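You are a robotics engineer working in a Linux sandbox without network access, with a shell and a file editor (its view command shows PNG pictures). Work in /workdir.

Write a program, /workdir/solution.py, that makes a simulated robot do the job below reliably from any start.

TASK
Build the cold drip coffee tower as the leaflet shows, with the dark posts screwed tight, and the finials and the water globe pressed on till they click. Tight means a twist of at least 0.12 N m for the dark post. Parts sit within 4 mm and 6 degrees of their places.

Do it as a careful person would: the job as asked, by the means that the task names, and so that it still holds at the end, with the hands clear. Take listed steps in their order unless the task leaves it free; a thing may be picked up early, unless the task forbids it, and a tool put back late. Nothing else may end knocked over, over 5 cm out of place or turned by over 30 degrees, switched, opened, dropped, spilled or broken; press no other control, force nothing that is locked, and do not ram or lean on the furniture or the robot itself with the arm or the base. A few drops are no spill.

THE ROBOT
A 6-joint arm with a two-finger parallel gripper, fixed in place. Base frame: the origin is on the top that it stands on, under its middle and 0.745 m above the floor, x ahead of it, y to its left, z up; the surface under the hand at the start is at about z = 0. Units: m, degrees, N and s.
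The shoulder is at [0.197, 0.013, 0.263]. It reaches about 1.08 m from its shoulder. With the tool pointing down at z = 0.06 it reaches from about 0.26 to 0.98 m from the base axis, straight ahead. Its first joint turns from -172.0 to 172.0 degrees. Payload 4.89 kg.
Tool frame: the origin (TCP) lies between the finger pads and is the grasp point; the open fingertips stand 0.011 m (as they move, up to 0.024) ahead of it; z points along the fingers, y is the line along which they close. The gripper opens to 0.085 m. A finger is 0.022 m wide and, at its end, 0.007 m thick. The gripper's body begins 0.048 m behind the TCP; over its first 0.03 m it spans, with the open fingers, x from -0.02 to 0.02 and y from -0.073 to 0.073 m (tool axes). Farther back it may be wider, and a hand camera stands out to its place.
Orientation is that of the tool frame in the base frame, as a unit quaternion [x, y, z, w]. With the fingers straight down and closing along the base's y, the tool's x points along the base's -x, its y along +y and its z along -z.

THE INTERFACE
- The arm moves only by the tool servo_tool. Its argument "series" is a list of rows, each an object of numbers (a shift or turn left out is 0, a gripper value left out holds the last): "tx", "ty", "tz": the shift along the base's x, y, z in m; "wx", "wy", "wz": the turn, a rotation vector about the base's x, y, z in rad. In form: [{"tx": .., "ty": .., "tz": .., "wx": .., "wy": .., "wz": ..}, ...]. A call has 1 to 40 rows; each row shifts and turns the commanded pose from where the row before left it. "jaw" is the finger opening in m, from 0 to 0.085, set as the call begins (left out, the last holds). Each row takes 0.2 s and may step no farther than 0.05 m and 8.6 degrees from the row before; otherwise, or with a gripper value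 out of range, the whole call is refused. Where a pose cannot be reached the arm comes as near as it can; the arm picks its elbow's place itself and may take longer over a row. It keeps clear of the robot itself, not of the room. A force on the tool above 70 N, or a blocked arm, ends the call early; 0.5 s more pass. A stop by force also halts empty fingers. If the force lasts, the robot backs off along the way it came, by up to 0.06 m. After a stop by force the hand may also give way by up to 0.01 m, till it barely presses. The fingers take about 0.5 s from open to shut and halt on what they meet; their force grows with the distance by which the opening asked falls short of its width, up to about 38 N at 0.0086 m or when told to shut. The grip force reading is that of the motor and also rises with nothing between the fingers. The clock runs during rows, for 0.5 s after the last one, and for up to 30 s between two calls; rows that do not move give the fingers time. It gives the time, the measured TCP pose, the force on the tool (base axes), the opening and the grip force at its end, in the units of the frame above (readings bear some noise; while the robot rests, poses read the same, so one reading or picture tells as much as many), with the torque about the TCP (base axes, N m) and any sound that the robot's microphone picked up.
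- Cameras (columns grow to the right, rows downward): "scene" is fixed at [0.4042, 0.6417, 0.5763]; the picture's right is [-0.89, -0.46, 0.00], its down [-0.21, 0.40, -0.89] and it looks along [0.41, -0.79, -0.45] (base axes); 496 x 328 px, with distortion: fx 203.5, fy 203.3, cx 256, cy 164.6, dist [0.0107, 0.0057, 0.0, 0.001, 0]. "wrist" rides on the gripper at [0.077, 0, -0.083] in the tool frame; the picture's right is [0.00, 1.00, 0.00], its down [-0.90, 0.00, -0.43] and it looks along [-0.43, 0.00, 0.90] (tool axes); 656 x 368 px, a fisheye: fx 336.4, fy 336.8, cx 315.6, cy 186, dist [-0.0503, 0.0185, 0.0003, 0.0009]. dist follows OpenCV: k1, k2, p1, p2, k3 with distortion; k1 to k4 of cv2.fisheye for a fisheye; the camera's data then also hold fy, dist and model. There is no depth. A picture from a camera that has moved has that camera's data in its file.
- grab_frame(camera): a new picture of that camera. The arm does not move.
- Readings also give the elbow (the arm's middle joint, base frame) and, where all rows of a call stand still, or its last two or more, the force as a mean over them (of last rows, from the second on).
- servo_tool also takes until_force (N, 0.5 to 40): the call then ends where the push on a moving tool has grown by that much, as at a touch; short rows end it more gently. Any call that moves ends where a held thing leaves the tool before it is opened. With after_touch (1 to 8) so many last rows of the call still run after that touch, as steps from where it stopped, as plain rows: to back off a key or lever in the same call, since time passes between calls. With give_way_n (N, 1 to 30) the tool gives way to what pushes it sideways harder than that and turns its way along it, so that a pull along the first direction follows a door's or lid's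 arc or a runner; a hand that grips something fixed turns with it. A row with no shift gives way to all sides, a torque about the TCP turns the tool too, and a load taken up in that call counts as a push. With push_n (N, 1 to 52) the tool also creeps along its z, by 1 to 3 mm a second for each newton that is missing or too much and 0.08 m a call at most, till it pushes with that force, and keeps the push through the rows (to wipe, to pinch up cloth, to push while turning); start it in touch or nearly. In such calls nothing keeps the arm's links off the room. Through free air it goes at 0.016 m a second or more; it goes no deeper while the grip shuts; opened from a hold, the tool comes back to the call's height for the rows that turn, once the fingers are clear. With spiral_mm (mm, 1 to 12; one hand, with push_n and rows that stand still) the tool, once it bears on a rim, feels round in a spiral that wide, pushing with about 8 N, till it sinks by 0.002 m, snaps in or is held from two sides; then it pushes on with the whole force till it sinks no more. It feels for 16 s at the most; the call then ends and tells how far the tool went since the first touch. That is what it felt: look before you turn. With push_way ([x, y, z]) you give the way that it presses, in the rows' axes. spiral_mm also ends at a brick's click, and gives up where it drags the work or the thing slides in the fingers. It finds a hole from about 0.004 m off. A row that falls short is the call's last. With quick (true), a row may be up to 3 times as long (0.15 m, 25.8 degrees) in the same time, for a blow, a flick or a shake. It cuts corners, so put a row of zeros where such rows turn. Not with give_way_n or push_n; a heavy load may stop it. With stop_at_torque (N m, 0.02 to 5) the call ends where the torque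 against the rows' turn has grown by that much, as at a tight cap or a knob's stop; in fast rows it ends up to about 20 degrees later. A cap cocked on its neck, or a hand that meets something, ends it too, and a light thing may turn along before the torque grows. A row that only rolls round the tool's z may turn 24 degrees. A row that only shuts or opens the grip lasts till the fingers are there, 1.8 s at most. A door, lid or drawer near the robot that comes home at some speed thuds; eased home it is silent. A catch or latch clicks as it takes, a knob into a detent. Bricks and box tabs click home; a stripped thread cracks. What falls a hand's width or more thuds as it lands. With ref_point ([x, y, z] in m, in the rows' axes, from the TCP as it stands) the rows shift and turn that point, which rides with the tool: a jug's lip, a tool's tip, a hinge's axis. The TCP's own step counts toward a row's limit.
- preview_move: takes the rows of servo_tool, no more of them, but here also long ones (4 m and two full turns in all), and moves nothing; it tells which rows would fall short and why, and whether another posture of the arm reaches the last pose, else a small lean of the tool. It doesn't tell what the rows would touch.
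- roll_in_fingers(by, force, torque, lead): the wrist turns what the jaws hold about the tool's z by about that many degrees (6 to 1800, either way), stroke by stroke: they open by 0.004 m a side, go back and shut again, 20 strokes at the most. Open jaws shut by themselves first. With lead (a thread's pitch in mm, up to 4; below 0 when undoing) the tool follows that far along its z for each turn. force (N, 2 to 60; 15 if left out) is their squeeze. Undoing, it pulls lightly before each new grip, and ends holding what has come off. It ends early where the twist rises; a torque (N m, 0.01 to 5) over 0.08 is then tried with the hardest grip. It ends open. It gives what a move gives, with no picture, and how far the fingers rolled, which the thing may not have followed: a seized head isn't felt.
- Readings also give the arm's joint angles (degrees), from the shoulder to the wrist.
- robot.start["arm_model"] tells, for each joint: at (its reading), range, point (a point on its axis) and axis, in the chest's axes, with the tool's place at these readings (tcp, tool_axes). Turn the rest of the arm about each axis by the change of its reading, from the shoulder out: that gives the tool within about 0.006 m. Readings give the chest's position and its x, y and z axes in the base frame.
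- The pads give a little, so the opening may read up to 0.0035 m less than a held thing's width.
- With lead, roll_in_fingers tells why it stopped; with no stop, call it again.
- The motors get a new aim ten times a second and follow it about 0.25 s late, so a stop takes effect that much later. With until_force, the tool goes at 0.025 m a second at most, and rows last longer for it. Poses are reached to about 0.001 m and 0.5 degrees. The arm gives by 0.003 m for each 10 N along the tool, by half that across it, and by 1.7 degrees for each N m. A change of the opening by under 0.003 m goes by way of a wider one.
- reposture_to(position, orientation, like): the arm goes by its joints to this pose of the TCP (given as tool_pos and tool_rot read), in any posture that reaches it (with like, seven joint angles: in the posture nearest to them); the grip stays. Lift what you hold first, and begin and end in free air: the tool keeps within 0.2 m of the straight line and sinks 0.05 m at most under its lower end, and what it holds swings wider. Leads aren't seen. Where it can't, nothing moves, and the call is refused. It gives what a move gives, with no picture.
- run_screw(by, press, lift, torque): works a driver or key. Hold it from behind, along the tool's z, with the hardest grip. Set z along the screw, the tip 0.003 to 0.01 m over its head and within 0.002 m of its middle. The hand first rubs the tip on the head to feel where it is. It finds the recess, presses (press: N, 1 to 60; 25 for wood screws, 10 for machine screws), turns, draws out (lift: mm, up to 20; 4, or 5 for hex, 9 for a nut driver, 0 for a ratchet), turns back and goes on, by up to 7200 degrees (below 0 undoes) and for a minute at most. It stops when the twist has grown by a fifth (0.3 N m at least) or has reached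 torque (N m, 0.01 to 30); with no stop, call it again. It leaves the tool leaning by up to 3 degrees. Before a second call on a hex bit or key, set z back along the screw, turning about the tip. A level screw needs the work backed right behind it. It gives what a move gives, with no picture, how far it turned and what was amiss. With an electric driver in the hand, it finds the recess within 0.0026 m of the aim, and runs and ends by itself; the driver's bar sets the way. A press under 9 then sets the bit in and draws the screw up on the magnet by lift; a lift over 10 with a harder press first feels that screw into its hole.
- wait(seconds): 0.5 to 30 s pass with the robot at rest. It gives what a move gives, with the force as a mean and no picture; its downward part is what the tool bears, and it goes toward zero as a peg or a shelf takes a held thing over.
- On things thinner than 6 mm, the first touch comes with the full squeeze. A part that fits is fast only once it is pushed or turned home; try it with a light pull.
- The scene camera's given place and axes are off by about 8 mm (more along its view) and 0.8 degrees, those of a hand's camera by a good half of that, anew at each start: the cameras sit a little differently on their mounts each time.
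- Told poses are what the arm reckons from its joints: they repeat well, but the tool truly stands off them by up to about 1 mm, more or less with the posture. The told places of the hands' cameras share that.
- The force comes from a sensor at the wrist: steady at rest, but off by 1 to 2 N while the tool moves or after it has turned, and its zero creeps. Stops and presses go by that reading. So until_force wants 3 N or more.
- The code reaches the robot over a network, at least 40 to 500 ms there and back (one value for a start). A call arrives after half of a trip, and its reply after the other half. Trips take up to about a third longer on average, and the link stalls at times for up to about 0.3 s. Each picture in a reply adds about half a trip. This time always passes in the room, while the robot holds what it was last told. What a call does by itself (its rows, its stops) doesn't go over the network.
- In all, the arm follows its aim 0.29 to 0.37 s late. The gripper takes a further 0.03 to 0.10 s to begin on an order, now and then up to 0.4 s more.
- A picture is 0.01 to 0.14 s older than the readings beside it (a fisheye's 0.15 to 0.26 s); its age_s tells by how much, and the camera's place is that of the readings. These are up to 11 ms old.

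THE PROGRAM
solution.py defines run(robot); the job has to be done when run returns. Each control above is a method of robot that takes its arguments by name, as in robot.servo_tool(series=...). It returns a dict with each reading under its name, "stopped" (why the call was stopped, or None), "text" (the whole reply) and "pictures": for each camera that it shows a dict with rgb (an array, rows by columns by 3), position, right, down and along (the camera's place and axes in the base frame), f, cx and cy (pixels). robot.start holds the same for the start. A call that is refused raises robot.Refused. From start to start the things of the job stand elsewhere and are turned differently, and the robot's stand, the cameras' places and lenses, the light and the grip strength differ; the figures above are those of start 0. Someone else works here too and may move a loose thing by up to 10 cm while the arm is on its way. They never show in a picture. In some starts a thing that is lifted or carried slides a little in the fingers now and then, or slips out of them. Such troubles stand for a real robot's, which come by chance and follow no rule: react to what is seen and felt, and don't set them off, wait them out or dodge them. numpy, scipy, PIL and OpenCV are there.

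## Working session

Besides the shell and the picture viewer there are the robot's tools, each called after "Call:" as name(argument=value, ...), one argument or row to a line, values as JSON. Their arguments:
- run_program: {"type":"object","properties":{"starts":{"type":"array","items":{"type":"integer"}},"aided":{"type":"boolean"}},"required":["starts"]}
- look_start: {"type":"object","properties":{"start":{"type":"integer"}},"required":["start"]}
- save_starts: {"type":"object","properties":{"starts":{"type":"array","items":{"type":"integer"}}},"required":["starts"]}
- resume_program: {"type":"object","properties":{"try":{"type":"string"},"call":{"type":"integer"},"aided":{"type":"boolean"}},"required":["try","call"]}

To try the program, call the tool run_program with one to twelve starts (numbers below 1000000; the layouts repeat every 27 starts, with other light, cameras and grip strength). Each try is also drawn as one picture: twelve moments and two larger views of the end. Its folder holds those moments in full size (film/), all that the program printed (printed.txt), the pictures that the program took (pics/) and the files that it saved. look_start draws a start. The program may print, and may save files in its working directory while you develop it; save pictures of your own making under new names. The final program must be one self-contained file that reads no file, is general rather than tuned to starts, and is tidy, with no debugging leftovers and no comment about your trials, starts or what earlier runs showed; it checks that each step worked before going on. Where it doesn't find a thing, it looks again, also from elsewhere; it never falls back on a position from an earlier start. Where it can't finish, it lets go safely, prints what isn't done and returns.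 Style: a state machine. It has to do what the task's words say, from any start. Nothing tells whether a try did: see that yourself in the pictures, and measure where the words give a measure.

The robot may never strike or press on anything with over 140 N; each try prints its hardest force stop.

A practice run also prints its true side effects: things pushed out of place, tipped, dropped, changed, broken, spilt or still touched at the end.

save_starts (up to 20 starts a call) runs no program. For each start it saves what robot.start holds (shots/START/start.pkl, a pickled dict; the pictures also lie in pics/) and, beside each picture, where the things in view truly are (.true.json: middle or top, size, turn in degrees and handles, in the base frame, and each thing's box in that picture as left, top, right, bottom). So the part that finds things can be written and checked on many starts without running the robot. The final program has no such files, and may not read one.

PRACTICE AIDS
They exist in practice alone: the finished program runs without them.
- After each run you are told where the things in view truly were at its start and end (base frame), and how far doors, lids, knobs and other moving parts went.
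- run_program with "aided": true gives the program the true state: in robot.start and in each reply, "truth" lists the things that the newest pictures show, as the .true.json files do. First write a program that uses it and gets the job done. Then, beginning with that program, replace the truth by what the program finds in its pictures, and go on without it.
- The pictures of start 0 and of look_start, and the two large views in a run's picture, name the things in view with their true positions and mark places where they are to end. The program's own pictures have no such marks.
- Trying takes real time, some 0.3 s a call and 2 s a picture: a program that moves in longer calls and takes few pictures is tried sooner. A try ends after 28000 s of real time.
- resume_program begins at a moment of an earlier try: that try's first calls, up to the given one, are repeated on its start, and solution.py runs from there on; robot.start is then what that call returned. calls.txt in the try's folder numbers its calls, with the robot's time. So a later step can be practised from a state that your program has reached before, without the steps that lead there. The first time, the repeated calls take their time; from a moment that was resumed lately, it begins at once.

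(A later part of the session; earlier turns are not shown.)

```bash
cd /workdir && cat src/f_job.py
```

```text
# ---------------------------------------------------------------- the job

class State(Enum):
    SURVEY = auto()
    CALIBRATE = auto()
    CHART = auto()
    INSPECT = auto()
    CHOOSE = auto()
    APPROACH = auto()
    NUDGE = auto()
    GRASP = auto()
    CARRY = auto()
    PARK = auto()
    SET_DOWN = auto()
    AIM = auto()
    INSERT = auto()
    SCREW = auto()
    RELEASE = auto()
    CHECK = auto()
    RECOVER = auto()
    LEAVE = auto()
    DONE = auto()


def survey_poses(attempt):
    """Poses along the table, which runs aslant in front of the robot; each attempt has others."""
    across, height, yaw, tilt = [(0.39, 0.37, -135, -10), (0.3, 0.37, -45, -15), (0.5, 0.33, -100, -10)][attempt % 3]
    return [Pose(polar(-45, along) + polar(45, across) + height * UP, attitude(yaw, tilt))
            for along in (0.14, 0.29, 0.44, 0.59, 0.74)]


def calibration_poses(base):
    return [Pose(base.pose.p - polar(yaw, back) + height * UP, attitude(yaw, tilt)) for yaw, tilt, height, back in
            ((-160, 0, 0.2, 0), (-115, 22, 0.2, 0.06), (-70, 0, 0.17, -0.01), (10, 0, 0.29, 0.02), (70, 0, 0.19, 0))]


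class TowerJob:
    """The state machine: each state is a method that returns the next state."""
    MOST_SETBACKS = 30
    MOST_LOOKS = 5
    TIGHT = 0.2
    # The sideways offsets at which a part is tried on its seat, with a fresh aim before each round.
    ROUNDS = [[np.zeros(3), *polar(np.arange(first, 360, step), radius * MM)]
              for radius, first, step in ((1.0, 30, 60), (1.7, 0, 40), (2.6, 15, 30))]

    def __init__(self, robot):
        self.robot = robot
        self.arm = Arm(robot)
        self.world = World()
        self.lowest = 0.3
        self.views = []
        self.site = None
        self.inspected = []
        self.looks_in_vain = 0
        self.setbacks = 0
        self.transfer = None
        self.stand = None
        self.load = None
        self.round = 0
        self.may_doubt = True

    def run(self):
        state = State.SURVEY
        while state is not State.DONE:
            try:
                state = getattr(self, state.name.lower())()
            except (Setback, self.robot.Refused) as trouble:
                print(f'{state.name}: {trouble}')
                self.note(trouble)
                state = State.DONE if state is State.LEAVE else State.RECOVER
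        if self.world.done < len(STEPS):
            print('Not done:', ', '.join(kind for kind, _ in STEPS[self.world.done:]))
        else:
            print('The tower is built.')

    # ---- helpers

    @property
    def part(self):
        return PARTS[self.transfer.thing.kind]

    @property
    def hopeless(self):
        return self.setbacks > self.MOST_SETBACKS or self.looks_in_vain > self.MOST_LOOKS

    @property
    def grip(self):
        return Grasp(self.load.pose.inverse(), self.transfer.grasp.width)

    def note(self, trouble):
        self.setbacks += 1
        if getattr(trouble, 'thing', None):
            self.site = trouble.thing.middle * [1, 1, 0]
            self.world.unsure.append(trouble.thing)
        if getattr(trouble, 'snag', None):
            self.world.snags.append(trouble.snag)

    def held(self, tool):
        return self.load.at(tool @ self.load.pose)

    def body(self):
        return Body(self.world.things(), self.world.snags, self.arm.width, self.load)

    def travel(self, goal):
        route = self.body().route(self.arm.aim, goal, self.lowest)
        if route is None:
            raise Setback('there is no clear way')
        for pose in route:
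            try:
                self.arm.go(pose, 0.03 if self.load else 0.04)
            finally:
                self.check_grip()

    def rise(self):
        self.arm.go(self.body().column(self.arm.aim)[:5][-1])

    def check_grip(self):
        if self.load and self.arm.width < self.transfer.grasp.width - 0.005:
            lost, self.load = self.held(self.arm.pose), None
            raise Setback(f'the {lost.kind} is not in the fingers', lost)

    def check_table(self, view):
        """Calls for a survey, once for each step, where a loose part has left its place."""
        gone = self.world.gone(view, [self.held(view.tool)] if self.load else []) if self.may_doubt else []
        if gone:
            self.may_doubt = False
            raise Setback(f'the {gone[0].kind} is no longer where it was', gone[0])

    def sight(self, thing, view):
        """Corrects a loose part's pose by a view from close by, and returns that correction."""
        near, far = (locate(thing, [view], self.world.things(), spread) for spread in (2.5, 8))
        found = far if far.score > near.score + 0.15 else near
        if found.score < (PARTS[thing.kind].shows if self.may_doubt else Part.shows):
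            self.may_doubt = False
            raise Setback(f'the {thing.kind} is not seen as it was', thing)
        thing.pose = found.motion @ thing.pose
        return found.motion

    def look_from(self, poses):
        """A view from each pose, or from above it where things are in the way."""
        views = []
        for pose in poses:
            column = [pose.shifted(rise * UP) for rise in (0, 0.03, 0.06, 0.1)]
            clear = np.flatnonzero(self.body().clearance(column, floor=self.lowest) > 0.015)
            if len(clear):
                self.travel(column[clear[0]])
                views.append(self.arm.look())
                if self.load:
                    views[-1].mask(thing_balls(self.held(views[-1].tool))[:, :3])
        return views

    def worth_a_look(self, site):
        return len(self.inspected) < 4 and all(np.linalg.norm(site - seen) > 0.06 for seen in self.inspected)

    def not_found(self, what):
        self.looks_in_vain += 1
        print(f'Not found: {what}')
        return State.RECOVER

    # ---- states

    def survey(self):
        """Takes pictures all along the table."""
        if not self.load and self.arm.width < 0.08:
            self.arm.set_jaw(0.085)
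        posts_about = any('post' in kind for kind, _ in STEPS[self.world.done:])
        self.lowest = max(self.lowest, 0.15 if posts_about else Body.CRUISE)
        self.views, self.inspected = self.look_from(survey_poses(self.looks_in_vain)), []
        return State.CHART if self.world.leaflet else State.CALIBRATE

    def calibrate(self):
        """Measures the camera's mount, and the base with its studs, from close by."""
        chart = Chart(self.views)
        leaflet = chart.leaflet()
        base = max(chart.upright('base', 1, []), key=lambda thing: thing.score, default=None)
        if leaflet is None or base is None or base.score < 0.5:
            return self.not_found('the base and the leaflet')
        self.world.others, self.lowest = [leaflet], 0.13
        close = self.look_from(calibration_poses(base))
        self.arm.correction = measure_mount(self.views + close, base)
        for view in self.views + close:
            view.correct(self.arm.correction)
        if not self.world.find_tower(Chart(self.views + close)):
            return self.not_found('the studs of the base')
        self.world.leaflet = Chart(self.views).leaflet() or leaflet
        self.world.others = [self.world.leaflet]
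        return State.CHART

    def chart(self):
        """Finds everything in the survey's pictures."""
        if not self.world.review(self.views):
            return self.not_found('the base')
        self.world.search(self.views, self.world.unsure[:], self.load, self.site)
        if self.load:
            self.lowest = 0.0
            return State.CARRY
        return State.INSPECT

    def inspect(self):
        """Looks closely at what is unsure, and for what is missing; failing that, from elsewhere."""
        missing = self.world.missing(None)
        sites = [thing.middle for thing in self.world.unsure] + [self.site] * bool(missing and self.site is not None)
        site = next(filter(self.worth_a_look, sites), None)
        if site is not None:
            self.inspected.append(site)
            views = self.look_from(self.world.close_up_poses(site, self.body(), self.lowest))
            doubted = [thing for thing in self.world.unsure if np.linalg.norm(thing.middle - site) < 0.09]
            self.world.search(self.views + views, doubted, None, self.site)
            return State.INSPECT
        self.world.unsure = []
        if missing and self.looks_in_vain < 2:
            return self.not_found(', '.join(missing))
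        if self.site is None:
            self.site = self.world.base.middle
        self.lowest = 0.0
        return State.CHOOSE

    def choose(self):
        """Settles which part is moved next, and how."""
        if self.world.done == len(STEPS) or self.hopeless:
            return State.LEAVE
        if self.world.unsure:
            return State.SURVEY
        if self.looks_in_vain > 2:
            self.world.clutter.height, self.world.snags = 0.035, []
        self.transfer = self.world.next_transfer()
        if self.transfer is None:
            return self.not_found(f'the {STEPS[self.world.done][0]}, or a way to grip it')
        self.looks_in_vain = self.round = 0
        self.setbacks += self.transfer.spot is not None
        return State.APPROACH

    def approach(self):
        """Brings the open hand above the part, and measures its place from there."""
        thing, grasp = self.transfer.thing, self.transfer.grasp
        self.stand = self.world.pick_stand(thing, grasp, self.world.things(thing)).tool
        self.arm.set_jaw(grasp.opening)
        self.travel(self.stand.shifted(hover_height(thing.kind) * UP))
        view = self.arm.look()
        motion = self.sight(thing, view)
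        self.check_table(view)
        if np.linalg.norm(motion(self.stand.p) - self.stand.p) > 0.008:
            return State.CHOOSE
        self.stand = motion @ self.stand
        return State.NUDGE if self.transfer.strokes else State.GRASP

    def nudge(self):
        """Moves a lying part a little way under the fingertips."""
        thing, above = self.transfer.thing, self.stand.shifted(0.01 * UP)
        for stroke in self.transfer.strokes:
            self.arm.settle(above)
            if self.arm.feel(self.stand.shifted(-0.005 * UP), 3) > 0.011:
                raise Setback(f'the fingers met something on their way to the {thing.kind}', thing, self.stand)
            self.arm.wipe(stroke, 4)
            self.arm.go(above.shifted(stroke), 0.003)
        thing.pose = self.transfer.spot
        self.arm.go(self.arm.aim.shifted((hover_height(thing.kind) - 0.01) * UP))
        return State.CHECK

    def grasp(self):
        """Closes the fingers on the part, and measures how it sits in them."""
        thing, grasp = self.transfer.thing, self.transfer.grasp
        self.arm.go(self.stand.shifted((hover_height(thing.kind) - 0.012) * UP))
        if self.arm.feel(self.stand, 6, 0.005) > 0.002:
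            raise Setback(f'the fingers met something on their way to the {thing.kind}', thing, self.stand)
        self.arm.set_jaw(0)
        view = self.arm.look()
        pivot = view.tool((0, 0, fingertip_advance(grasp.width)))
        spread = 2 if grasp.skew else 1
        turning = {'rz': spread} if thing.shape.symmetry or thing.lying else {}
        leaning_over = {'ry': 0.6} if 'post' in thing.kind else {}
        twists = freedoms(turn('z', view.tool.yaw), x=spread, y=spread, **turning, **leaning_over)
        guesses = [thing.at(thing.pose.twisted(np.r_[0, 0, 0, 0, 0, np.radians(angle)], pivot))
                   for angle in np.linspace(0, grasp.skew, 1 + abs(grasp.skew) // 6)]
        found, guess = max(((fit([guess], [view], twists, self.world.things(thing), pivot), guess)
                            for guess in guesses), key=lambda trial: trial[0].score)
        if abs(self.arm.width - grasp.width) > 0.004 or found.score < World.ABSENT:
            self.arm.set_jaw(grasp.opening)
            raise Setback(f'the fingers did not close on the {thing.kind} as they should', thing, self.stand)
        self.load = thing.at(view.tool.inverse() @ found.motion @ guess.pose)
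        self.world.loose.remove(thing)
        self.arm.sounds.clear()
        return State.CARRY

    def carry(self):
        """Takes the part to a little above its seat, or above its spot on the table."""
        things = self.world.things()
        if self.transfer.spot:
            stand, gap = self.world.pick_stand(self.load.at(self.transfer.spot), self.grip, things), 0
        else:
            stand, gap = self.world.seat_stand(self.world.done, self.grip, things), self.part.entry * MM
        if stand is None:
            print(f'There is no room to put the {self.load.kind} where it was to go')
            self.setbacks += 1
            return State.RECOVER if self.hopeless else State.PARK
        self.stand = stand.tool
        self.travel(self.stand.shifted((gap + World.LOOK_GAP) * UP))
        return State.SET_DOWN if self.transfer.spot else State.AIM

    def park(self):
        """Finds a spot on the table for the held part, to grip it anew from there."""
        spot = self.world.parking(self.held(self.arm.pose), self.grip)
        if spot is None:
            raise Setback(f'there is no room for the {self.load.kind} on the table')
        self.transfer.spot = spot
        return State.CARRY

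    def set_down(self):
        """Lowers the part till it bears on the table."""
        view = self.arm.look()
        self.check_table(view)
        spot = self.transfer.spot = self.stand @ self.load.pose
        self.load = follow_load(self.load, view, self.round > 0)
        self.stand = spot @ self.load.pose.inverse()
        self.arm.go(self.stand.shifted(World.LOOK_GAP * UP))
        if self.arm.feel(self.stand.shifted(-0.005 * UP), 4) > 0.02:
            raise Setback(f'something is in the way of the {self.load.kind}')
        self.check_grip()
        return State.RELEASE

    def aim(self):
        """Measures both the part and its seat in one picture."""
        view = self.arm.look()
        self.check_grip()
        self.load = follow_load(self.load, view, self.round > 0)
        seat = self.world.find_seat(view, self.held(view.tool))
        if seat is None:
            raise Setback('the tower is not where it was')
        yaw, symmetry = self.held(view.tool).pose.yaw, self.load.shape.symmetry
        spare = wrap(yaw - seat.yaw, symmetry) if symmetry else 0
        self.stand = standing(seat.p, yaw - spare) @ self.load.pose.inverse()
        return State.INSERT

    def insert(self):
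        """Tries the part gently on its seat and round it, till it goes down all the way or clicks."""
        entry, clicks = self.part.entry * MM, self.part.joint == 'clicks'
        for offset in self.ROUNDS[self.round]:
            home = self.stand.shifted(offset)
            self.arm.settle(home.shifted((entry + 0.003) * UP))
            short = self.arm.feel(home.shifted(-0.005 * UP), 5) - 0.005
            if -0.003 < short < entry - 0.0025 and (short > 0.0015 or clicks):
                short = self.arm.feel(home.shifted(-0.012 * UP), 18 if clicks else 10) - 0.012
            self.check_grip()
            if ('snap' in self.arm.sounds) if clicks else (abs(short) < 0.003):
                return State.SCREW if self.part.joint == 'screws' else State.RELEASE
            self.arm.go(home.shifted((entry + 0.003) * UP), 0.01)
            if short < 0:
                break
        self.arm.go(self.stand.shifted((entry + World.LOOK_GAP) * UP), 0.01)
        self.round += 1
        if self.round < len(self.ROUNDS):
            return State.AIM
        print(f'The {self.load.kind} does not go in')
        self.setbacks += 3
        return State.PARK

    def screw(self):
        """Turns the post till it is tight; one that jams early is undone and set on anew."""
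        load, self.load, turned = self.load, None, 0
        for _ in range(3):
            tight, rolled = self.arm.screw(1800, self.TIGHT)
            turned += rolled
            if tight and turned > 540:
                return State.RELEASE
            if tight:
                self.arm.screw(-turned - 360, 2 * self.TIGHT)
                break
        self.arm.set_jaw(0)
        self.load = load
        raise Setback('the post does not get tight as it should')

    def release(self):
        """Opens the fingers a little, and draws them off upward."""
        thing = self.transfer.thing
        if self.load:
            thing.pose, self.load = self.held(self.arm.pose).pose, None
            self.arm.set_jaw(self.arm.width + (0.006 if thing.kind == 'filter' else 0.012))
        if self.transfer.spot:
            thing.pose = self.transfer.spot.shifted((thing.pose.p - self.transfer.spot.p) * [1, 1, 0])
            self.world.loose.append(thing)
        else:
            self.world.done += 1
            self.may_doubt, self.world.snags = True, []
        self.arm.go(self.arm.aim.shifted(0.02 * UP), 0.008)
        self.arm.go(self.arm.aim.shifted((hover_height(thing.kind) - 0.02) * UP), 0.02)
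        return State.CHECK

    def check(self):
        """Looks whether the part has stayed where it was put."""
        thing, view = self.transfer.thing, self.arm.look()
        if self.transfer.spot:
            self.sight(thing, view)
        elif not (self.world.follow_tower([view]) and self.world.top_shows([view])):
            seat = self.world.seat(self.world.done - 1)
            views = self.look_from(self.world.close_up_poses(seat.middle, self.body(), self.lowest))
            if not self.world.follow_tower(views, 3):
                raise Setback('the tower is not where it was')
            if not self.world.top_shows(views):
                self.world.done -= 1
                raise Setback(f'the {thing.kind} is not in its seat', seat)
        self.check_table(view)
        return State.CHOOSE

    def recover(self):
        """Backs off upward, to look afresh or else to give up with an empty hand."""
        if self.setbacks > self.MOST_SETBACKS + 5:
            return State.LEAVE
        self.check_grip()
        self.rise()
        if not self.hopeless:
            return State.SURVEY
        return State.PARK if self.load else State.LEAVE

    def leave(self):
        """Takes the hand clear; what it still holds is first lowered onto whatever is below."""
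        if self.load:
            self.arm.feel(self.arm.aim.shifted(-self.held(self.arm.aim).pose.p[2] * UP), 4, 0.005)
            self.arm.set_jaw(self.arm.width + 0.012)
            self.load = None
        self.rise()
        return State.DONE


def run(robot):
    TowerJob(robot).run()
```

```bash
cd /workdir && sed -n 173,177p src/c_finding.py; echo; sed -n 300,304p src/d_planning.py; echo; sed -n 615,619p src/d_planning.py; cat build.sh; wc -c src/*.py
```

```text
        step = np.clip(np.degrees(5 / max(height, shape.height / MM - height)), 3, 18)
        axes = np.array([turn('ZY', [yaw, lean]) for lean in np.linspace(0, 180, 2 * round(90 / step) + 1)
                         for yaw in np.linspace(0, 360, 1 + int(360 * np.sin(np.radians(lean)) / step), endpoint=False)])
        skin = np.einsum('nij,kj->nki', axes, shape.edges[::1 + len(shape.edges) // 150, :3])
        body = axes[:, None, :, 2] * np.linspace(0.15, 0.7, 5)[:, None] * shape.height

    room = body.clearance(tools + [tool.shifted(rise * UP) for tool in tools], touching).reshape(2, -1).min(0)
    roll = posture(np.array([tool.p for tool in tools]), np.array([tool.R for tool in tools]))[1]
    merits = np.where(room >= 0, 80 * np.minimum(room, 0.007) + 15 * np.minimum(room, 0.03) - 0.4 * np.abs(roll) / 180, -np.inf)
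    return Stand(tools[merits.argmax()], merits.max()) if room.max() >= 0 else None


        for thing in self.loose:
            step = last_steps[thing.kind]
            then = [other for other in self.things_at(step, thing) if other.kind != thing.kind or other not in self.loose]
            if thing.kind != due and not self.mounting(thing, step, then):
                out_of_reach = 'plate' in thing.kind and not self.picks(thing, 'stand', [])
#!/bin/bash
# ./build.sh [final]
cd /workdir
if [ "$1" = final ]; then cat src/[a-w]_*.py > solution.py; else cat src/[a-x]_*.py $1 > solution.py; fi
python -c "import ast;ast.parse(open('solution.py').read())" && wc -l solution.py
 14153 src/a_geometry.py
 14538 src/b_vision.py
 14514 src/c_finding.py
 34313 src/d_planning.py
  4181 src/e_arm.py
 18646 src/f_job.py
  7669 src/x_debug.py
108014 total
```

```bash
cd /workdir && cat src/c_finding.py src/e_arm.py src/x_debug.py
```

```text
# ---------------------------------------------------------------- finding things

# Mean and spread of log(red / green), log(green / blue) and log(green), against the table.
COLOURS = {
    'table': ((0.0, 0.0, -0.1), (0.04, 0.05, 0.35)),
    'brown': ((0.29, 0.2, -0.5), (0.08, 0.11, 0.4)),
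    'orange': ((0.39, 0.42, 0.0), (0.06, 0.1, 0.25)),
    'brass': ((0.22, 0.63, -0.2), (0.09, 0.18, 0.55)),
    'pale': ((0.14, 0.32, 0.15), (0.06, 0.1, 0.3)),
    'cream': ((0.07, 0.25, 0.38), (0.07, 0.08, 0.25)),
    'white': ((-0.04, -0.04, 0.5), (0.06, 0.07, 0.22)),
    'clear': ((-0.09, -0.03, 0.2), (0.05, 0.06, 0.2)),
    'paper': ((0.0, 0.03, 0.35), (0.05, 0.06, 0.2)),
}

# The colour of each kind of thing, and the height (mm) at which it is looked for.
LOOKS = {
    'base': ('brown', 22), 'rack': ('pale', 18), 'block': ('cream', 30),
    'ring plate': ('brown', 8), 'valve plate': ('orange', 8), 'lid': ('brown', 8),
    'dark post': ('brown', 60), 'pale post': ('pale', 70),
    'carafe': ('clear', 25), 'glass': ('clear', 35), 'globe': ('clear', 37),
    'filter': ('white', 4), 'dish': ('white', 15), 'finial': ('brass', 10), 'valve': ('brass', 34),
}

# The same for a patch by which a round part is found however it lies.
MARKS = {**{kind: LOOKS[kind] for kind in ('lid', 'carafe', 'glass', 'globe', 'filter', 'finial', 'valve')},
         'dark post': ('brass', 105), 'pale post': ('brass', 114)}


def support(points, things):
    """The distance of points from the table or the nearest of these things."""
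    return np.concatenate([np.min([batch[..., 2], *(thing.distance(batch) for thing in things)], axis=0)
                           for batch in np.array_split(points, 1 + points.size // 60000)])


def settle(guess, views, others):
    """Fits a round part in all ways; it is taken to stand or lie level where that fits about as well."""
    thing, swing = guess, np.degrees(1.5 * MM / guess.extent)
    for scale in (1.3, 0.7):
        found = fit([thing], views, scale * freedoms(thing.pose.R, x=1.2, y=1.2, z=2, rx=swing, ry=swing), others)
        thing = thing.at(found.motion @ thing.pose)
    yaw, lean = heading(thing.pose.R[:, 2]), thing.pose.lean
    level = leaning((0, 0, 0), yaw, 90 * round(lean / 90))
    level = thing.at(level.shifted(thing.middle - thing.at(level).middle))
    level.pose = level.pose.shifted(-support(level.pose(level.shape.edges[:, :3]), others).min() * UP)
    flat = locate(level, views, others, 1.5)
    if flat.score > found.score - 0.03:
        return Thing(thing.kind, flat.motion @ level.pose, flat.score)
    return Thing(thing.kind, leaning(thing.pose.p, yaw, lean), found.score - 0.03)


class Chart:
    """Views laid over each other on level planes, to find things by colour and outline."""
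    STEP = 0.002
    CORNER = np.array([0.16, -0.7, 0.0])
    SIZE = (500, 590)

    def __init__(self, views):
        self.views = views
        self.places = self.CORNER + np.dstack([*np.indices(self.SIZE), np.zeros(self.SIZE)]) * self.STEP
        self.hues = []
        for view in views:
            logs = np.log(cv2.GaussianBlur(view.colour, (0, 0), 0.8) + 0.02)
            self.hues.append(np.dstack([-np.diff(logs, axis=2), logs[..., 1]]))

    def likeness(self, colour):
        """For each view, how like the colour each pixel looks."""
        mean, spread = np.float32(COLOURS[colour])
        return [np.exp(-(((hue - mean) / spread) ** 2).sum(2) / 3) * view.free
                for hue, view in zip(self.hues, self.views)]

    def layers(self, colour, height):
        """For each view: how like the colour the plane at that height looks, and where it shows."""
        pixels = [view.project(self.places + height * UP).astype(np.float32) for view in self.views]
        return [np.array([cv2.remap(image, at, None, cv2.INTER_LINEAR) for image, at in zip(images, pixels)])
                for images in (self.likeness(colour), [view.free for view in self.views])]

    def plane(self, colour, height):
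        likeness, shown = self.layers(colour, height)
        return likeness.sum(0) / np.maximum(shown.sum(0), 2)

    def distances(self, thing, height):
        return thing.distance(self.places[::2, ::2] + height * UP).repeat(2, 0).repeat(2, 1)

    def offsets(self, reach):
        count = int(reach / self.STEP)
        return np.dstack([*np.mgrid[-count:count + 1, -count:count + 1], np.zeros((2 * count + 1,) * 2)]) * self.STEP

    def peaks(self, plane, patterns, count, apart):
        """The best places for any of the (inside, around) patterns: (match, place, pattern)."""
        matches = np.array([cv2.filter2D(plane, -1, np.float32(inside / inside.sum() - around / around.sum()))
                            for inside, around in patterns])
        best = matches.max(0)
        for _ in range(count):
            cell = np.unravel_index(best.argmax(), best.shape)
            yield float(best[cell]), self.places[cell], matches[:, cell[0], cell[1]].argmax()
            cv2.circle(best, (int(cell[1]), int(cell[0])), int(apart / self.STEP), -1, -1)

    def leaflet(self):
        yaws = np.arange(20.0, 71, 2)
        patterns = []
        for yaw in yaws:
            x, y, _ = np.moveaxis(self.offsets(0.25) @ turn('z', yaw), 2, 0)
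            inside = (x < 0) & (x > -0.016) & (np.abs(y) < Leaflet.HALF_WIDTH)
            in_front = (x > 0) & (x < 0.016) & (np.abs(y) < Leaflet.HALF_WIDTH)
            beside = (x < 0) & (x > -0.03) & (np.abs(np.abs(y) - Leaflet.HALF_WIDTH - 0.018) < 0.012)
            patterns.append((inside, in_front | beside))
        plane = self.plane('paper', 0.002) - 0.5 * self.plane('table', 0.002)
        match, place, pattern = next(self.peaks(plane, patterns, 1, 0))
        board = Thing('board', standing(place, yaws[pattern]))
        for spread in (6, 2):
            board.pose = fit([board], self.views, freedoms(x=spread, y=spread, rz=spread / 6)).motion @ board.pose
        return Leaflet(board.pose) if match > 0.15 else None

    def upright(self, kind, count, known):
        """Where things of a kind may stand, each with a score."""
        shape, (colour, height) = SHAPES[kind], LOOKS[kind]
        poses = [standing((0, 0, 0), yaw) for yaw in np.arange(0, shape.symmetry or 1, 10)]
        offsets = self.offsets(shape.radius + 0.014)
        gaps = [Thing(kind, pose).distance(offsets + height * MM * UP) for pose in poses]
        patterns = [(gap < 0, (gap > 0.003) & (gap < 0.012)) for gap in gaps]
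        plane = self.plane(colour, height * MM)
        for thing in known:
            plane[self.distances(thing, height * MM) < 0.002] = 0
        peaks = self.peaks(plane, patterns, count + (4 if shape.clear else 2), np.clip(1.3 * shape.radius, 0.02, 0.045))
        guesses = [(match, poses[pattern].shifted(place)) for match, place, pattern in peaks]
        for rack in [thing for thing in known if thing.kind == 'rack' and 'post' in kind]:
            pegs = rack.pose([(x * MM, y * MM, 0.02) for x, y in PEGS])
            guesses += [(0.7 * self.at(plane, peg), standing(peg)) for peg in pegs]
        spreads = (10, 3) if shape.clear or kind == 'rack' else (3,)
        for match, pose in guesses:
            if match > 0.05:
                thing = Thing(kind, pose)
                for spread in spreads:
                    found = locate(thing, self.views, known, spread)
                    thing = Thing(kind, found.motion @ thing.pose, found.score + min(match, 0.5))
                yield thing

    def agreed(self, images, points):
        """The mean of the views' images at these points, without the view that speaks most for each."""
        pixels = [view.project(points) for view in self.views]
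        values = np.array([sample(image, at) for image, at in zip(images, pixels)])
        shown = sum(sample(view.free, at) for view, at in zip(self.views, pixels))
        return (values.sum(0) - values.max(0)) / np.maximum(shown - 1, 1.5)

    def patches(self, colour, radius, count, known, site):
        """Points in space where the views agree on a patch of that colour and size, and how well."""
        images, points = [], []
        for view, image in zip(self.views, self.likeness(colour)):
            size = view.focal[0] * radius / view.camera.p[2]
            image = cv2.GaussianBlur(image, (0, 0), 0.6 * size) - 0.7 * cv2.GaussianBlur(image, (0, 0), 2 * size)
            tops = np.argwhere((image > 0.08) & (image == cv2.dilate(image, np.ones((5, 5)))))
            rays = view.sight(tops[:, ::-1]) @ view.camera.R.T
            rays = rays[rays[:, 2] < -0.4]
            points += [view.camera.p + rays * (height - view.camera.p[2]) / rays[:, 2:]
                       for height in np.arange(0.004, 0.17, 0.002)]
            images.append(image)
        points = np.vstack(points)
        points = points[(support(points, known) > 0.006) & (points[:, 0] > 0.22)]
        matches = self.agreed(images, points)
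        ranks = matches * np.exp(-np.linalg.norm(points - site, axis=1) / 0.4)
        for _ in range(count):
            if ranks.max(initial=0) > 0.04:
                best = ranks.argmax()
                ranks[np.linalg.norm(points - points[best], axis=1) < radius + 0.008] = 0
                yield matches[best], points[best]

    def tumbled(self, kind, count, known, site):
        """Where round parts of a kind may have come to rest, in any attitude, each with a score."""
        shape, (colour, height) = SHAPES[kind], MARKS[kind]
        step = np.clip(np.degrees(5 / max(height, shape.height / MM - height)), 3, 18)
        axes = np.array([turn('ZY', [yaw, lean]) for lean in np.linspace(0, 180, 2 * round(90 / step) + 1)
                         for yaw in np.linspace(0, 360, 1 + int(360 * np.sin(np.radians(lean)) / step), endpoint=False)])
        skin = np.einsum('nij,kj->nki', axes, shape.edges[::1 + len(shape.edges) // 150, :3])
        body = axes[:, None, :, 2] * np.linspace(0.15, 0.7, 5)[:, None] * shape.height
        radius = max(r for *_, r, bottom, top in shape.hull if bottom <= height * MM <= top)
        likeness = self.likeness(LOOKS[kind][0])
        for match, point in self.patches(colour, radius, count + 4, known, site):
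            feet, views = point - axes[:, :, 2] * height * MM, nearest_views(self.views, point, 4)
            near = [thing for thing in known if thing.kind != 'clutter' and thing.distance(point) < shape.height]
            gaps = support(feet[:, None] + skin, near).min(1)
            feet -= gaps[:, None] * UP
            tints = self.agreed(likeness, feet[:, None] + body).mean(1)
            likely = [index for index in np.argsort(-tints) if abs(gaps[index]) < 0.008][:400]
            guesses = [Thing(kind, Pose(feet[index], axes[index])) for index in likely]
            guesses.sort(key=lambda guess: -sum(view.match(guess, view.soft_edges) for view in views))
            for _ in range(4):
                if guesses:
                    best = guesses[0]
                    guesses = [guess for guess in guesses if guess.pose.R[:, 2] @ best.pose.R[:, 2] < 0.9]
                    thing = settle(best, views, near)
                    unlikely = shape.clear and thing.pose.lean > 150
                    yield Thing(kind, thing.pose, thing.score + min(match + 0.15, 0.47) - 0.15 * unlikely)

    def choose(self, wanted, known, doubted, site, clutter):
        """The likeliest things for a list of kinds, no two in one place.

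        Doubted things may be where they were thought to be; after a mishap, parts may have tumbled.
        """
        wanted, offers, found = list(wanted), [], []
        for thing in doubted:
            again = locate(thing, self.views, known, 2)
            offers.append(Thing(thing.kind, again.motion @ thing.pose, again.score + 0.3))
        for kind in sorted(set(wanted)):
            offers += self.upright(kind, wanted.count(kind), known)
            if site is not None and kind in MARKS:
                offers += self.tumbled(kind, wanted.count(kind), known + [clutter], site)
        for thing in sorted(offers, key=lambda thing: -thing.score):
            apart = all(min(other.distance(thing.middle), thing.distance(other.middle)) > 0.003
                        for other in found)
            taken = any(other.distance(thing.middle) < 0.002 or np.linalg.norm(other.top - thing.middle) < 0.016
                        for other in known if other.kind in LOOKS and other.kind != 'rack')
            if thing.kind in wanted and thing.score > 0.75 and apart and not taken:
                wanted.remove(thing.kind)
                found.append(thing)
        return found

    @classmethod
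    def at(cls, image, points):
        """The values of a chart's image under these points."""
        cells = np.round((points - cls.CORNER)[..., :2] / cls.STEP).astype(int)
        return image[np.clip(cells[..., 0], 0, cls.SIZE[0] - 1), np.clip(cells[..., 1], 0, cls.SIZE[1] - 1)]

    def ground(self, known):
        """How far each place lies inside the table's usable part, and the unknown things on it."""
        likeness, shown = self.layers('table', 0.0)
        usable = cv2.medianBlur(likeness.max(0), 5) > 0.5
        apart = np.min([self.distances(thing, 0.005) - 0.075 * (thing.kind == 'rack') for thing in known], axis=0)
        odd = cv2.morphologyEx(np.uint8(~usable), cv2.MORPH_OPEN, np.ones((6, 6)))
        _, labels, stats, _ = cv2.connectedComponentsWithStats(odd)
        areas, taken = stats[:, 4] * self.STEP ** 2, np.zeros(self.SIZE, bool)
        for label in np.flatnonzero((areas > 0.0005) & (areas < 0.1)):
            cells = (labels == label) & (shown.sum(0) > 0.99)
            if cells.any() and (areas[label] > 0.024 or apart[cells].min() > 0.005):
                taken |= cells & (apart > 0.02)
        for thing in known:
            usable |= self.distances(thing, 0.005) < 0.012
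        inside, outside = (cv2.distanceTransform(np.uint8(cells), cv2.DIST_L2, 5) * self.STEP
                           for cells in (usable, ~taken))
        return inside, Clutter(np.clip(outside - 0.012, 0, 1))


class Clutter:
    """Whatever else stands on the table, as a chart of the distance from it and a supposed height."""
    kind, middle, extent = 'clutter', np.zeros(3), 2.0

    def __init__(self, gaps):
        self.gaps, self.height = gaps, 0.1

    def distance(self, points):
        across, above = Chart.at(self.gaps, points), points[..., 2] - self.height
        return np.where(across > 0, np.hypot(across, np.maximum(above, 0)), above)


# ---------------------------------------------------------------- moving the arm

class Setback(Exception):
    """Something went wrong that calls for a fresh look; it may name a part, and a pose to keep away from."""

    def __init__(self, message, thing=None, snag=None):
        super().__init__(message)
        self.thing, self.snag = thing, snag


class Arm:
    """The robot's controls, with its last readings and the pose that it is commanded to."""

    def __init__(self, robot):
        self.robot = robot
        self.mounts = []
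        self.correction = Pose()
        self.sounds = []
        self.note(robot.start)
        self.aim = self.pose

    def note(self, reply):
        """Takes in a reply's readings; returns why the call stopped early, if it did."""
        self.pose = Pose(reply['tool_pos'], Rotation.from_quat(reply['tool_rot']).as_matrix())
        self.width = reply['width']
        self.sounds += re.findall(r'\w+', str(reply.get('heard') or ''))
        return reply['stopped']

    def rest(self):
        self.note(self.robot.wait(seconds=0.5))

    def move(self, goal, step, **options):
        """Goes straight to the goal in rows of at most that step; returns why it stopped early, if it did."""
        count = len(between(self.aim, goal, step, 7))
        row = dict(zip(('tx', 'ty', 'tz', 'wx', 'wy', 'wz'), map(float, self.aim.twist_to(goal) / count)))
        for sent in range(0, count, 39):
            rows = [row] * min(39, count - sent) + [{'tx': 0.0}] * (count - sent <= 39)
            stopped = self.note(self.robot.servo_tool(series=rows, **options))
            if stopped:
                self.rest()
                self.aim = self.pose
                return stopped
        miss = goal.twist_to(self.pose)
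        self.aim = goal.twisted(0.3 * miss, goal.p)
        if np.linalg.norm(miss[:3]) > 0.006 and not options:
            self.aim = self.pose
            return 'it fell short'
        return None

    def go(self, goal, step=0.04):
        """A move through free air; if something is in its way, the tool backs off as it came."""
        start, stopped, snag = self.aim, self.move(goal, step), None
        if stopped and 'left the tool' not in stopped:
            snag = self.pose
            self.move(between(snag, start, 0.05, 15)[0], 0.02)
        if stopped:
            raise Setback(f'a move was stopped: {stopped}', snag=snag)

    def settle(self, goal):
        """A move through free air, corrected till the tool is right over the goal."""
        for _ in range(3):
            self.go(goal, 0.015)
            if np.linalg.norm((self.pose.p - goal.p)[:2]) < 0.5 * MM:
                return
            self.aim = self.pose

    def feel(self, goal, force, step=0.002):
        """Moves till the goal or a touch of that force; returns how far above the goal it ended."""
        self.move(goal, step, until_force=force)
        return self.pose.p[2] - goal.p[2]

    def wipe(self, stroke, force):
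        """Moves level by the stroke, bearing down with that force."""
        self.move(self.aim.shifted(stroke), 0.002, push_n=force, push_way=[0, 0, -1])
        self.aim = self.pose

    def set_jaw(self, opening):
        self.note(self.robot.servo_tool(series=[{'tx': 0.0}] * 3, jaw=float(min(opening, 0.085))))

    def screw(self, degrees, torque):
        """Rolls the held thing; returns whether the torque was reached, and how far the fingers rolled."""
        reply = self.robot.roll_in_fingers(by=degrees, force=30, torque=torque, lead=float(np.sign(degrees)))
        stopped = self.note(reply)
        self.aim = self.pose
        return 'torque asked' in str(stopped), abs(reply.get('fingers rolled', 0))

    def look(self):
        """A new view; the first ten also tell where the robot reckons the camera to sit on the tool."""
        self.rest()
        picture = self.robot.grab_frame(camera='wrist')['pictures']['wrist']
        self.mounts.append(CAMERA_MOUNT.twist_to(self.pose.inverse() @ camera_pose(picture)))
        mount = CAMERA_MOUNT.twisted(np.mean(self.mounts[:10], axis=0), CAMERA_MOUNT.p)
        return View(picture, self.width, self.correction, mount)


# ================= development only
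import pickle, time, traceback
_NAMES={'tower base':'base','coffee carafe':'carafe','wide ring plate':'ring plate','grounds glass':'glass','ceramic filter':'filter','drip dish':'dish','drip valve':'valve','globe lid':'lid','brass finial':'finial','water globe':'globe'}
_D=dict(n=0,state='',calls=0,truth=None,job=None,quiet=False,time=0)
_print=print
def print(*a):
    t=' '.join(map(str,a)); open('log.txt','a').write(t+'\n')
    if not t.startswith((' ','==')): _print(t)
def _r(a,k=1): return '['+' '.join('%.*f'%(k,x) for x in np.ravel(a))+']'
class _Robot:
    def __init__(s,r): s.r=r; s.start=r.start; s.Refused=r.Refused
    def __getattr__(s,name):
        def call(**k):
            rep=getattr(s.r,name)(**k); _D['calls']+=1
            if _D['calls']>1500: raise RuntimeError('call cap')
            if name=='grab_frame': _D['truth']=rep.get('truth'); _D['pic']=rep['pictures'][k['camera']]
            else:
                _D['time']=rep['time']
                if rep.get('heard') or name=='roll_in_fingers' or (rep['stopped'] and 'force on the tool ch' not in rep['stopped']): print('   !',name,rep.get('heard'),rep['stopped'],rep.get('fingers rolled',''),rep['force'],rep['width'])
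                _D['rep']=rep
            return rep
        return call
_look=Arm.look
def _look2(s):
    v=_look(s); _D['n']+=1; j=_D['job']; v.n=_D['n']
    pic=dict(_D['pic']); pic['rgb']=None
    pickle.dump(dict(pic=pic,width=s.width,mount=(s.correction.p,s.correction.R),tool=(v.tool.p,v.tool.R),truth=_D['truth'],state=_D['state'],done=j.world.done,calls=_D['calls'],
      things=[(t.kind,t.pose.p,t.pose.R) for t in j.world.things() if t.kind!='clutter'],load=j.load and (j.load.kind,j.load.pose.p,j.load.pose.R),
      target=j.transfer and (j.transfer.thing.kind,j.transfer.thing.pose.p,j.transfer.thing.pose.R),png=cv2.imencode('.png',v.rgb)[1]),open('v%03d.pkl'%_D['n'],'wb'))
    return v
Arm.look=_look2
_fit=fit
def fit(things,views,twists,others=(),pivot=None):
    f=_fit(things,views,twists,others,pivot)
    if not _D['quiet'] and (_D['state'] not in ('CHART','CALIBRATE','INSPECT') or things[0].kind=='base' and len(things)>1):
        t=things[-1]; p=t.middle if pivot is None else pivot; ax=turn('z',heading(views[0].tool.R[:,1])-90)
        rv=np.degrees(Rotation.from_matrix(f.motion.R).as_rotvec())
        tr=[x for x in _D['truth'] or [] if _NAMES.get(x['name'],x['name'])==things[0].kind and 'plate' not in things[0].kind]; e=''
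        if tr:
            m=f.motion(things[0].middle); d=min((m-x['centre'] for x in tr),key=np.linalg.norm)
            if np.linalg.norm(d)<.02: e='err'+_r(d*1000)
        print('    fit v%d %s x%d dof%d score %.2f n%d d%s r%s %s'%(views[0].n,things[0].kind,len(things),len(twists),f.score,f.points,_r((f.motion(p)-p)@ax*1000),_r(rv@ax),e))
    return f
_gone=World.gone
def _gone2(s,view,held=()):
    _D['quiet']=True; r=_gone(s,view,held); _D['quiet']=False; return r
World.gone=_gone2
_follow=follow_load
def follow_load(load,view,doubtful):
    _D['quiet']=True; r=_follow(load,view,doubtful); _D['quiet']=False
    a,b=(t.at(view.tool@t.pose) for t in (load,r)); e=''
    tr=[x for x in _D['truth'] or [] if _NAMES.get(x['name'],x['name'])==load.kind]
    if tr:
        x=min(tr,key=lambda x:np.linalg.norm(b.middle-x['centre'])); e='err'+_r((b.middle-x['centre'])*1000)+' size'+_r(x['size'],3)
    d=np.linalg.norm(r.pose.p-load.pose.p)
    print('    %s v%d match %.2f -> %.2f'%('SLID' if d>1e-4 else 'held',view.n,view.match(a),view.match(b)),_r((r.pose.p-load.pose.p)*1000),'lean %.1f'%(a.pose.inverse()@b.pose).lean,e)
    return r
_feel=Arm.feel
def _feel2(s,goal,force,step=0.002):
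    e0=s.pose.p-goal.p; r=_feel(s,goal,force,step); print('    feel',force,'from',_r(e0*1000),'to',_r((s.pose.p-goal.p)*1000),'F',_D['rep']['force'],'w',s.width); return r
Arm.feel=_feel2
_wipe=Arm.wipe
def _wipe2(s,stroke,force):
    p=s.pose.p; _wipe(s,stroke,force); print('    wipe',_r(stroke*1000),'went',_r((s.pose.p-p)*1000),'F',_D['rep']['force'],_D['rep']['stopped'])
Arm.wipe=_wipe2
def _dump(o):
    if isinstance(o,(list,tuple)): return [_dump(a) for a in o]
    if type(o).__name__ in('Pose','Thing','Leaflet','World','Transfer','Grasp','Stand','Clutter'): return {'#':type(o).__name__,**{k:_dump(v) for k,v in o.__dict__.items()}}
    if isinstance(o,np.ndarray) and o.size>1000: return {'#':'img','png':cv2.imencode('.png',np.uint8(np.clip(o*1000,0,255)))[1]}
    return o
def _undump(o):
    if isinstance(o,list): return [_undump(a) for a in o]
    if isinstance(o,dict) and o.get('#')=='img': return cv2.imdecode(o['png'],0)/1000
    if isinstance(o,dict) and '#' in o:
        c=globals()[o['#']]; r=c.__new__(c); r.__dict__.update({k:_undump(v) for k,v in o.items() if k!='#'}); return r
    return o
_SNAP=None
def _snap(s,name):
    d={k:_dump(v) for k,v in s.__dict__.items() if k not in('robot','arm','views')}; d['_mounts']=s.arm.mounts[:10]
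    pickle.dump((name,d,_dump(s.arm.correction),_dump(s.arm.aim),_D['calls'],_D['n']),open('s%04d_%s.pkl'%(_D['calls'],name),'wb'))
def _restore(j):
    import base64,zlib
    name,d,m,a,_D['calls'],_D['n']=pickle.loads(zlib.decompress(base64.b64decode(_SNAP)))
    j.__dict__.update({k:_undump(v) for k,v in d.items()}); j.arm.correction=_undump(m); j.arm.mounts=list(getattr(j,'_mounts',[])); j.arm.aim=_undump(a)
    w=j.world; w.others=[w.clutter if t.kind=='clutter' else t for t in w.others]
    w.unsure=[t for t in w.loose if any(t.kind==u.kind and np.allclose(t.pose.p,u.pose.p) for u in w.unsure)]
    if j.transfer:
        for t in j.world.loose:
            if t.kind==j.transfer.thing.kind and np.allclose(t.pose.p,j.transfer.thing.pose.p): j.transfer.thing=t
    real=TowerJob.survey
    def first(s): TowerJob.survey=real; return State[name]
    TowerJob.survey=first
def _wrap(name):
    f=getattr(TowerJob,name.lower())
    def g(s):
        _D['state']=name; _D['job']=s; t=s.transfer
        if name=='APPROACH': print('== step',s.world.done,t.thing.kind,_r(t.thing.pose.p,3),'tilt %.0f skew %.0f'%(np.degrees(np.arctan2(-t.grasp.hand.R[2,0],-t.grasp.hand.R[2,2])),t.grasp.skew),'spot '+_r(t.spot.p,3)+' lean %.0f'%t.spot.lean if t.spot else '','LYING %.0f'%t.thing.pose.lean if t.thing.lying else '','call',_D['calls'],'t',_D['time'])
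        elif name in('SURVEY','RECOVER','LEAVE','AIM','INSPECT'): print('  ',name,'call',_D['calls'],'t',_D['time'])
        if name in('INSPECT','CHOOSE','AIM','SURVEY','CARRY','RECOVER','INSERT','APPROACH'): _snap(s,name)
        r=f(s)
        if name=='CHART' or name=='INSPECT' and r is State.INSPECT: print('   found',len(s.world.loose),'of',len(STEPS)-s.world.done,[(t.kind,round(float(t.score),2)) for t in s.world.loose+s.world.others if getattr(t,'score',1)<.92],[(t.kind,_r(t.middle,3),round(float(t.pose.lean)),round(float(t.pose.yaw)),round(float(t.score),2)) for t in s.world.loose if t.lying or t in s.world.unsure],'mount',_r(s.arm.correction.p*1000),_r(np.mean(s.arm.mounts[:10],0)[:3]*1000))
        if name=='NUDGE': print('    nudged',[_r(k*1000) for k in t.strokes])
        if name=='GRASP': print('    gripped',s.arm.width,_D['rep']['finger_force'],'load',_r(s.load.pose.p*1000))
        return r
    setattr(TowerJob,name.lower(),g)
for _s in State:
    if _s is not State.DONE: _wrap(_s.name)
def run(robot):
    t=time.time()
    try:
        j=TowerJob(_Robot(robot))
        if _SNAP: _restore(j)
        j.run()
    except Exception: print(traceback.format_exc())
    import resource; print('real time %.0f cpu %.0f calls %d MB %d'%(time.time()-t,time.process_time(),_D['calls'],resource.getrusage(0).ru_maxrss/1e3))
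```

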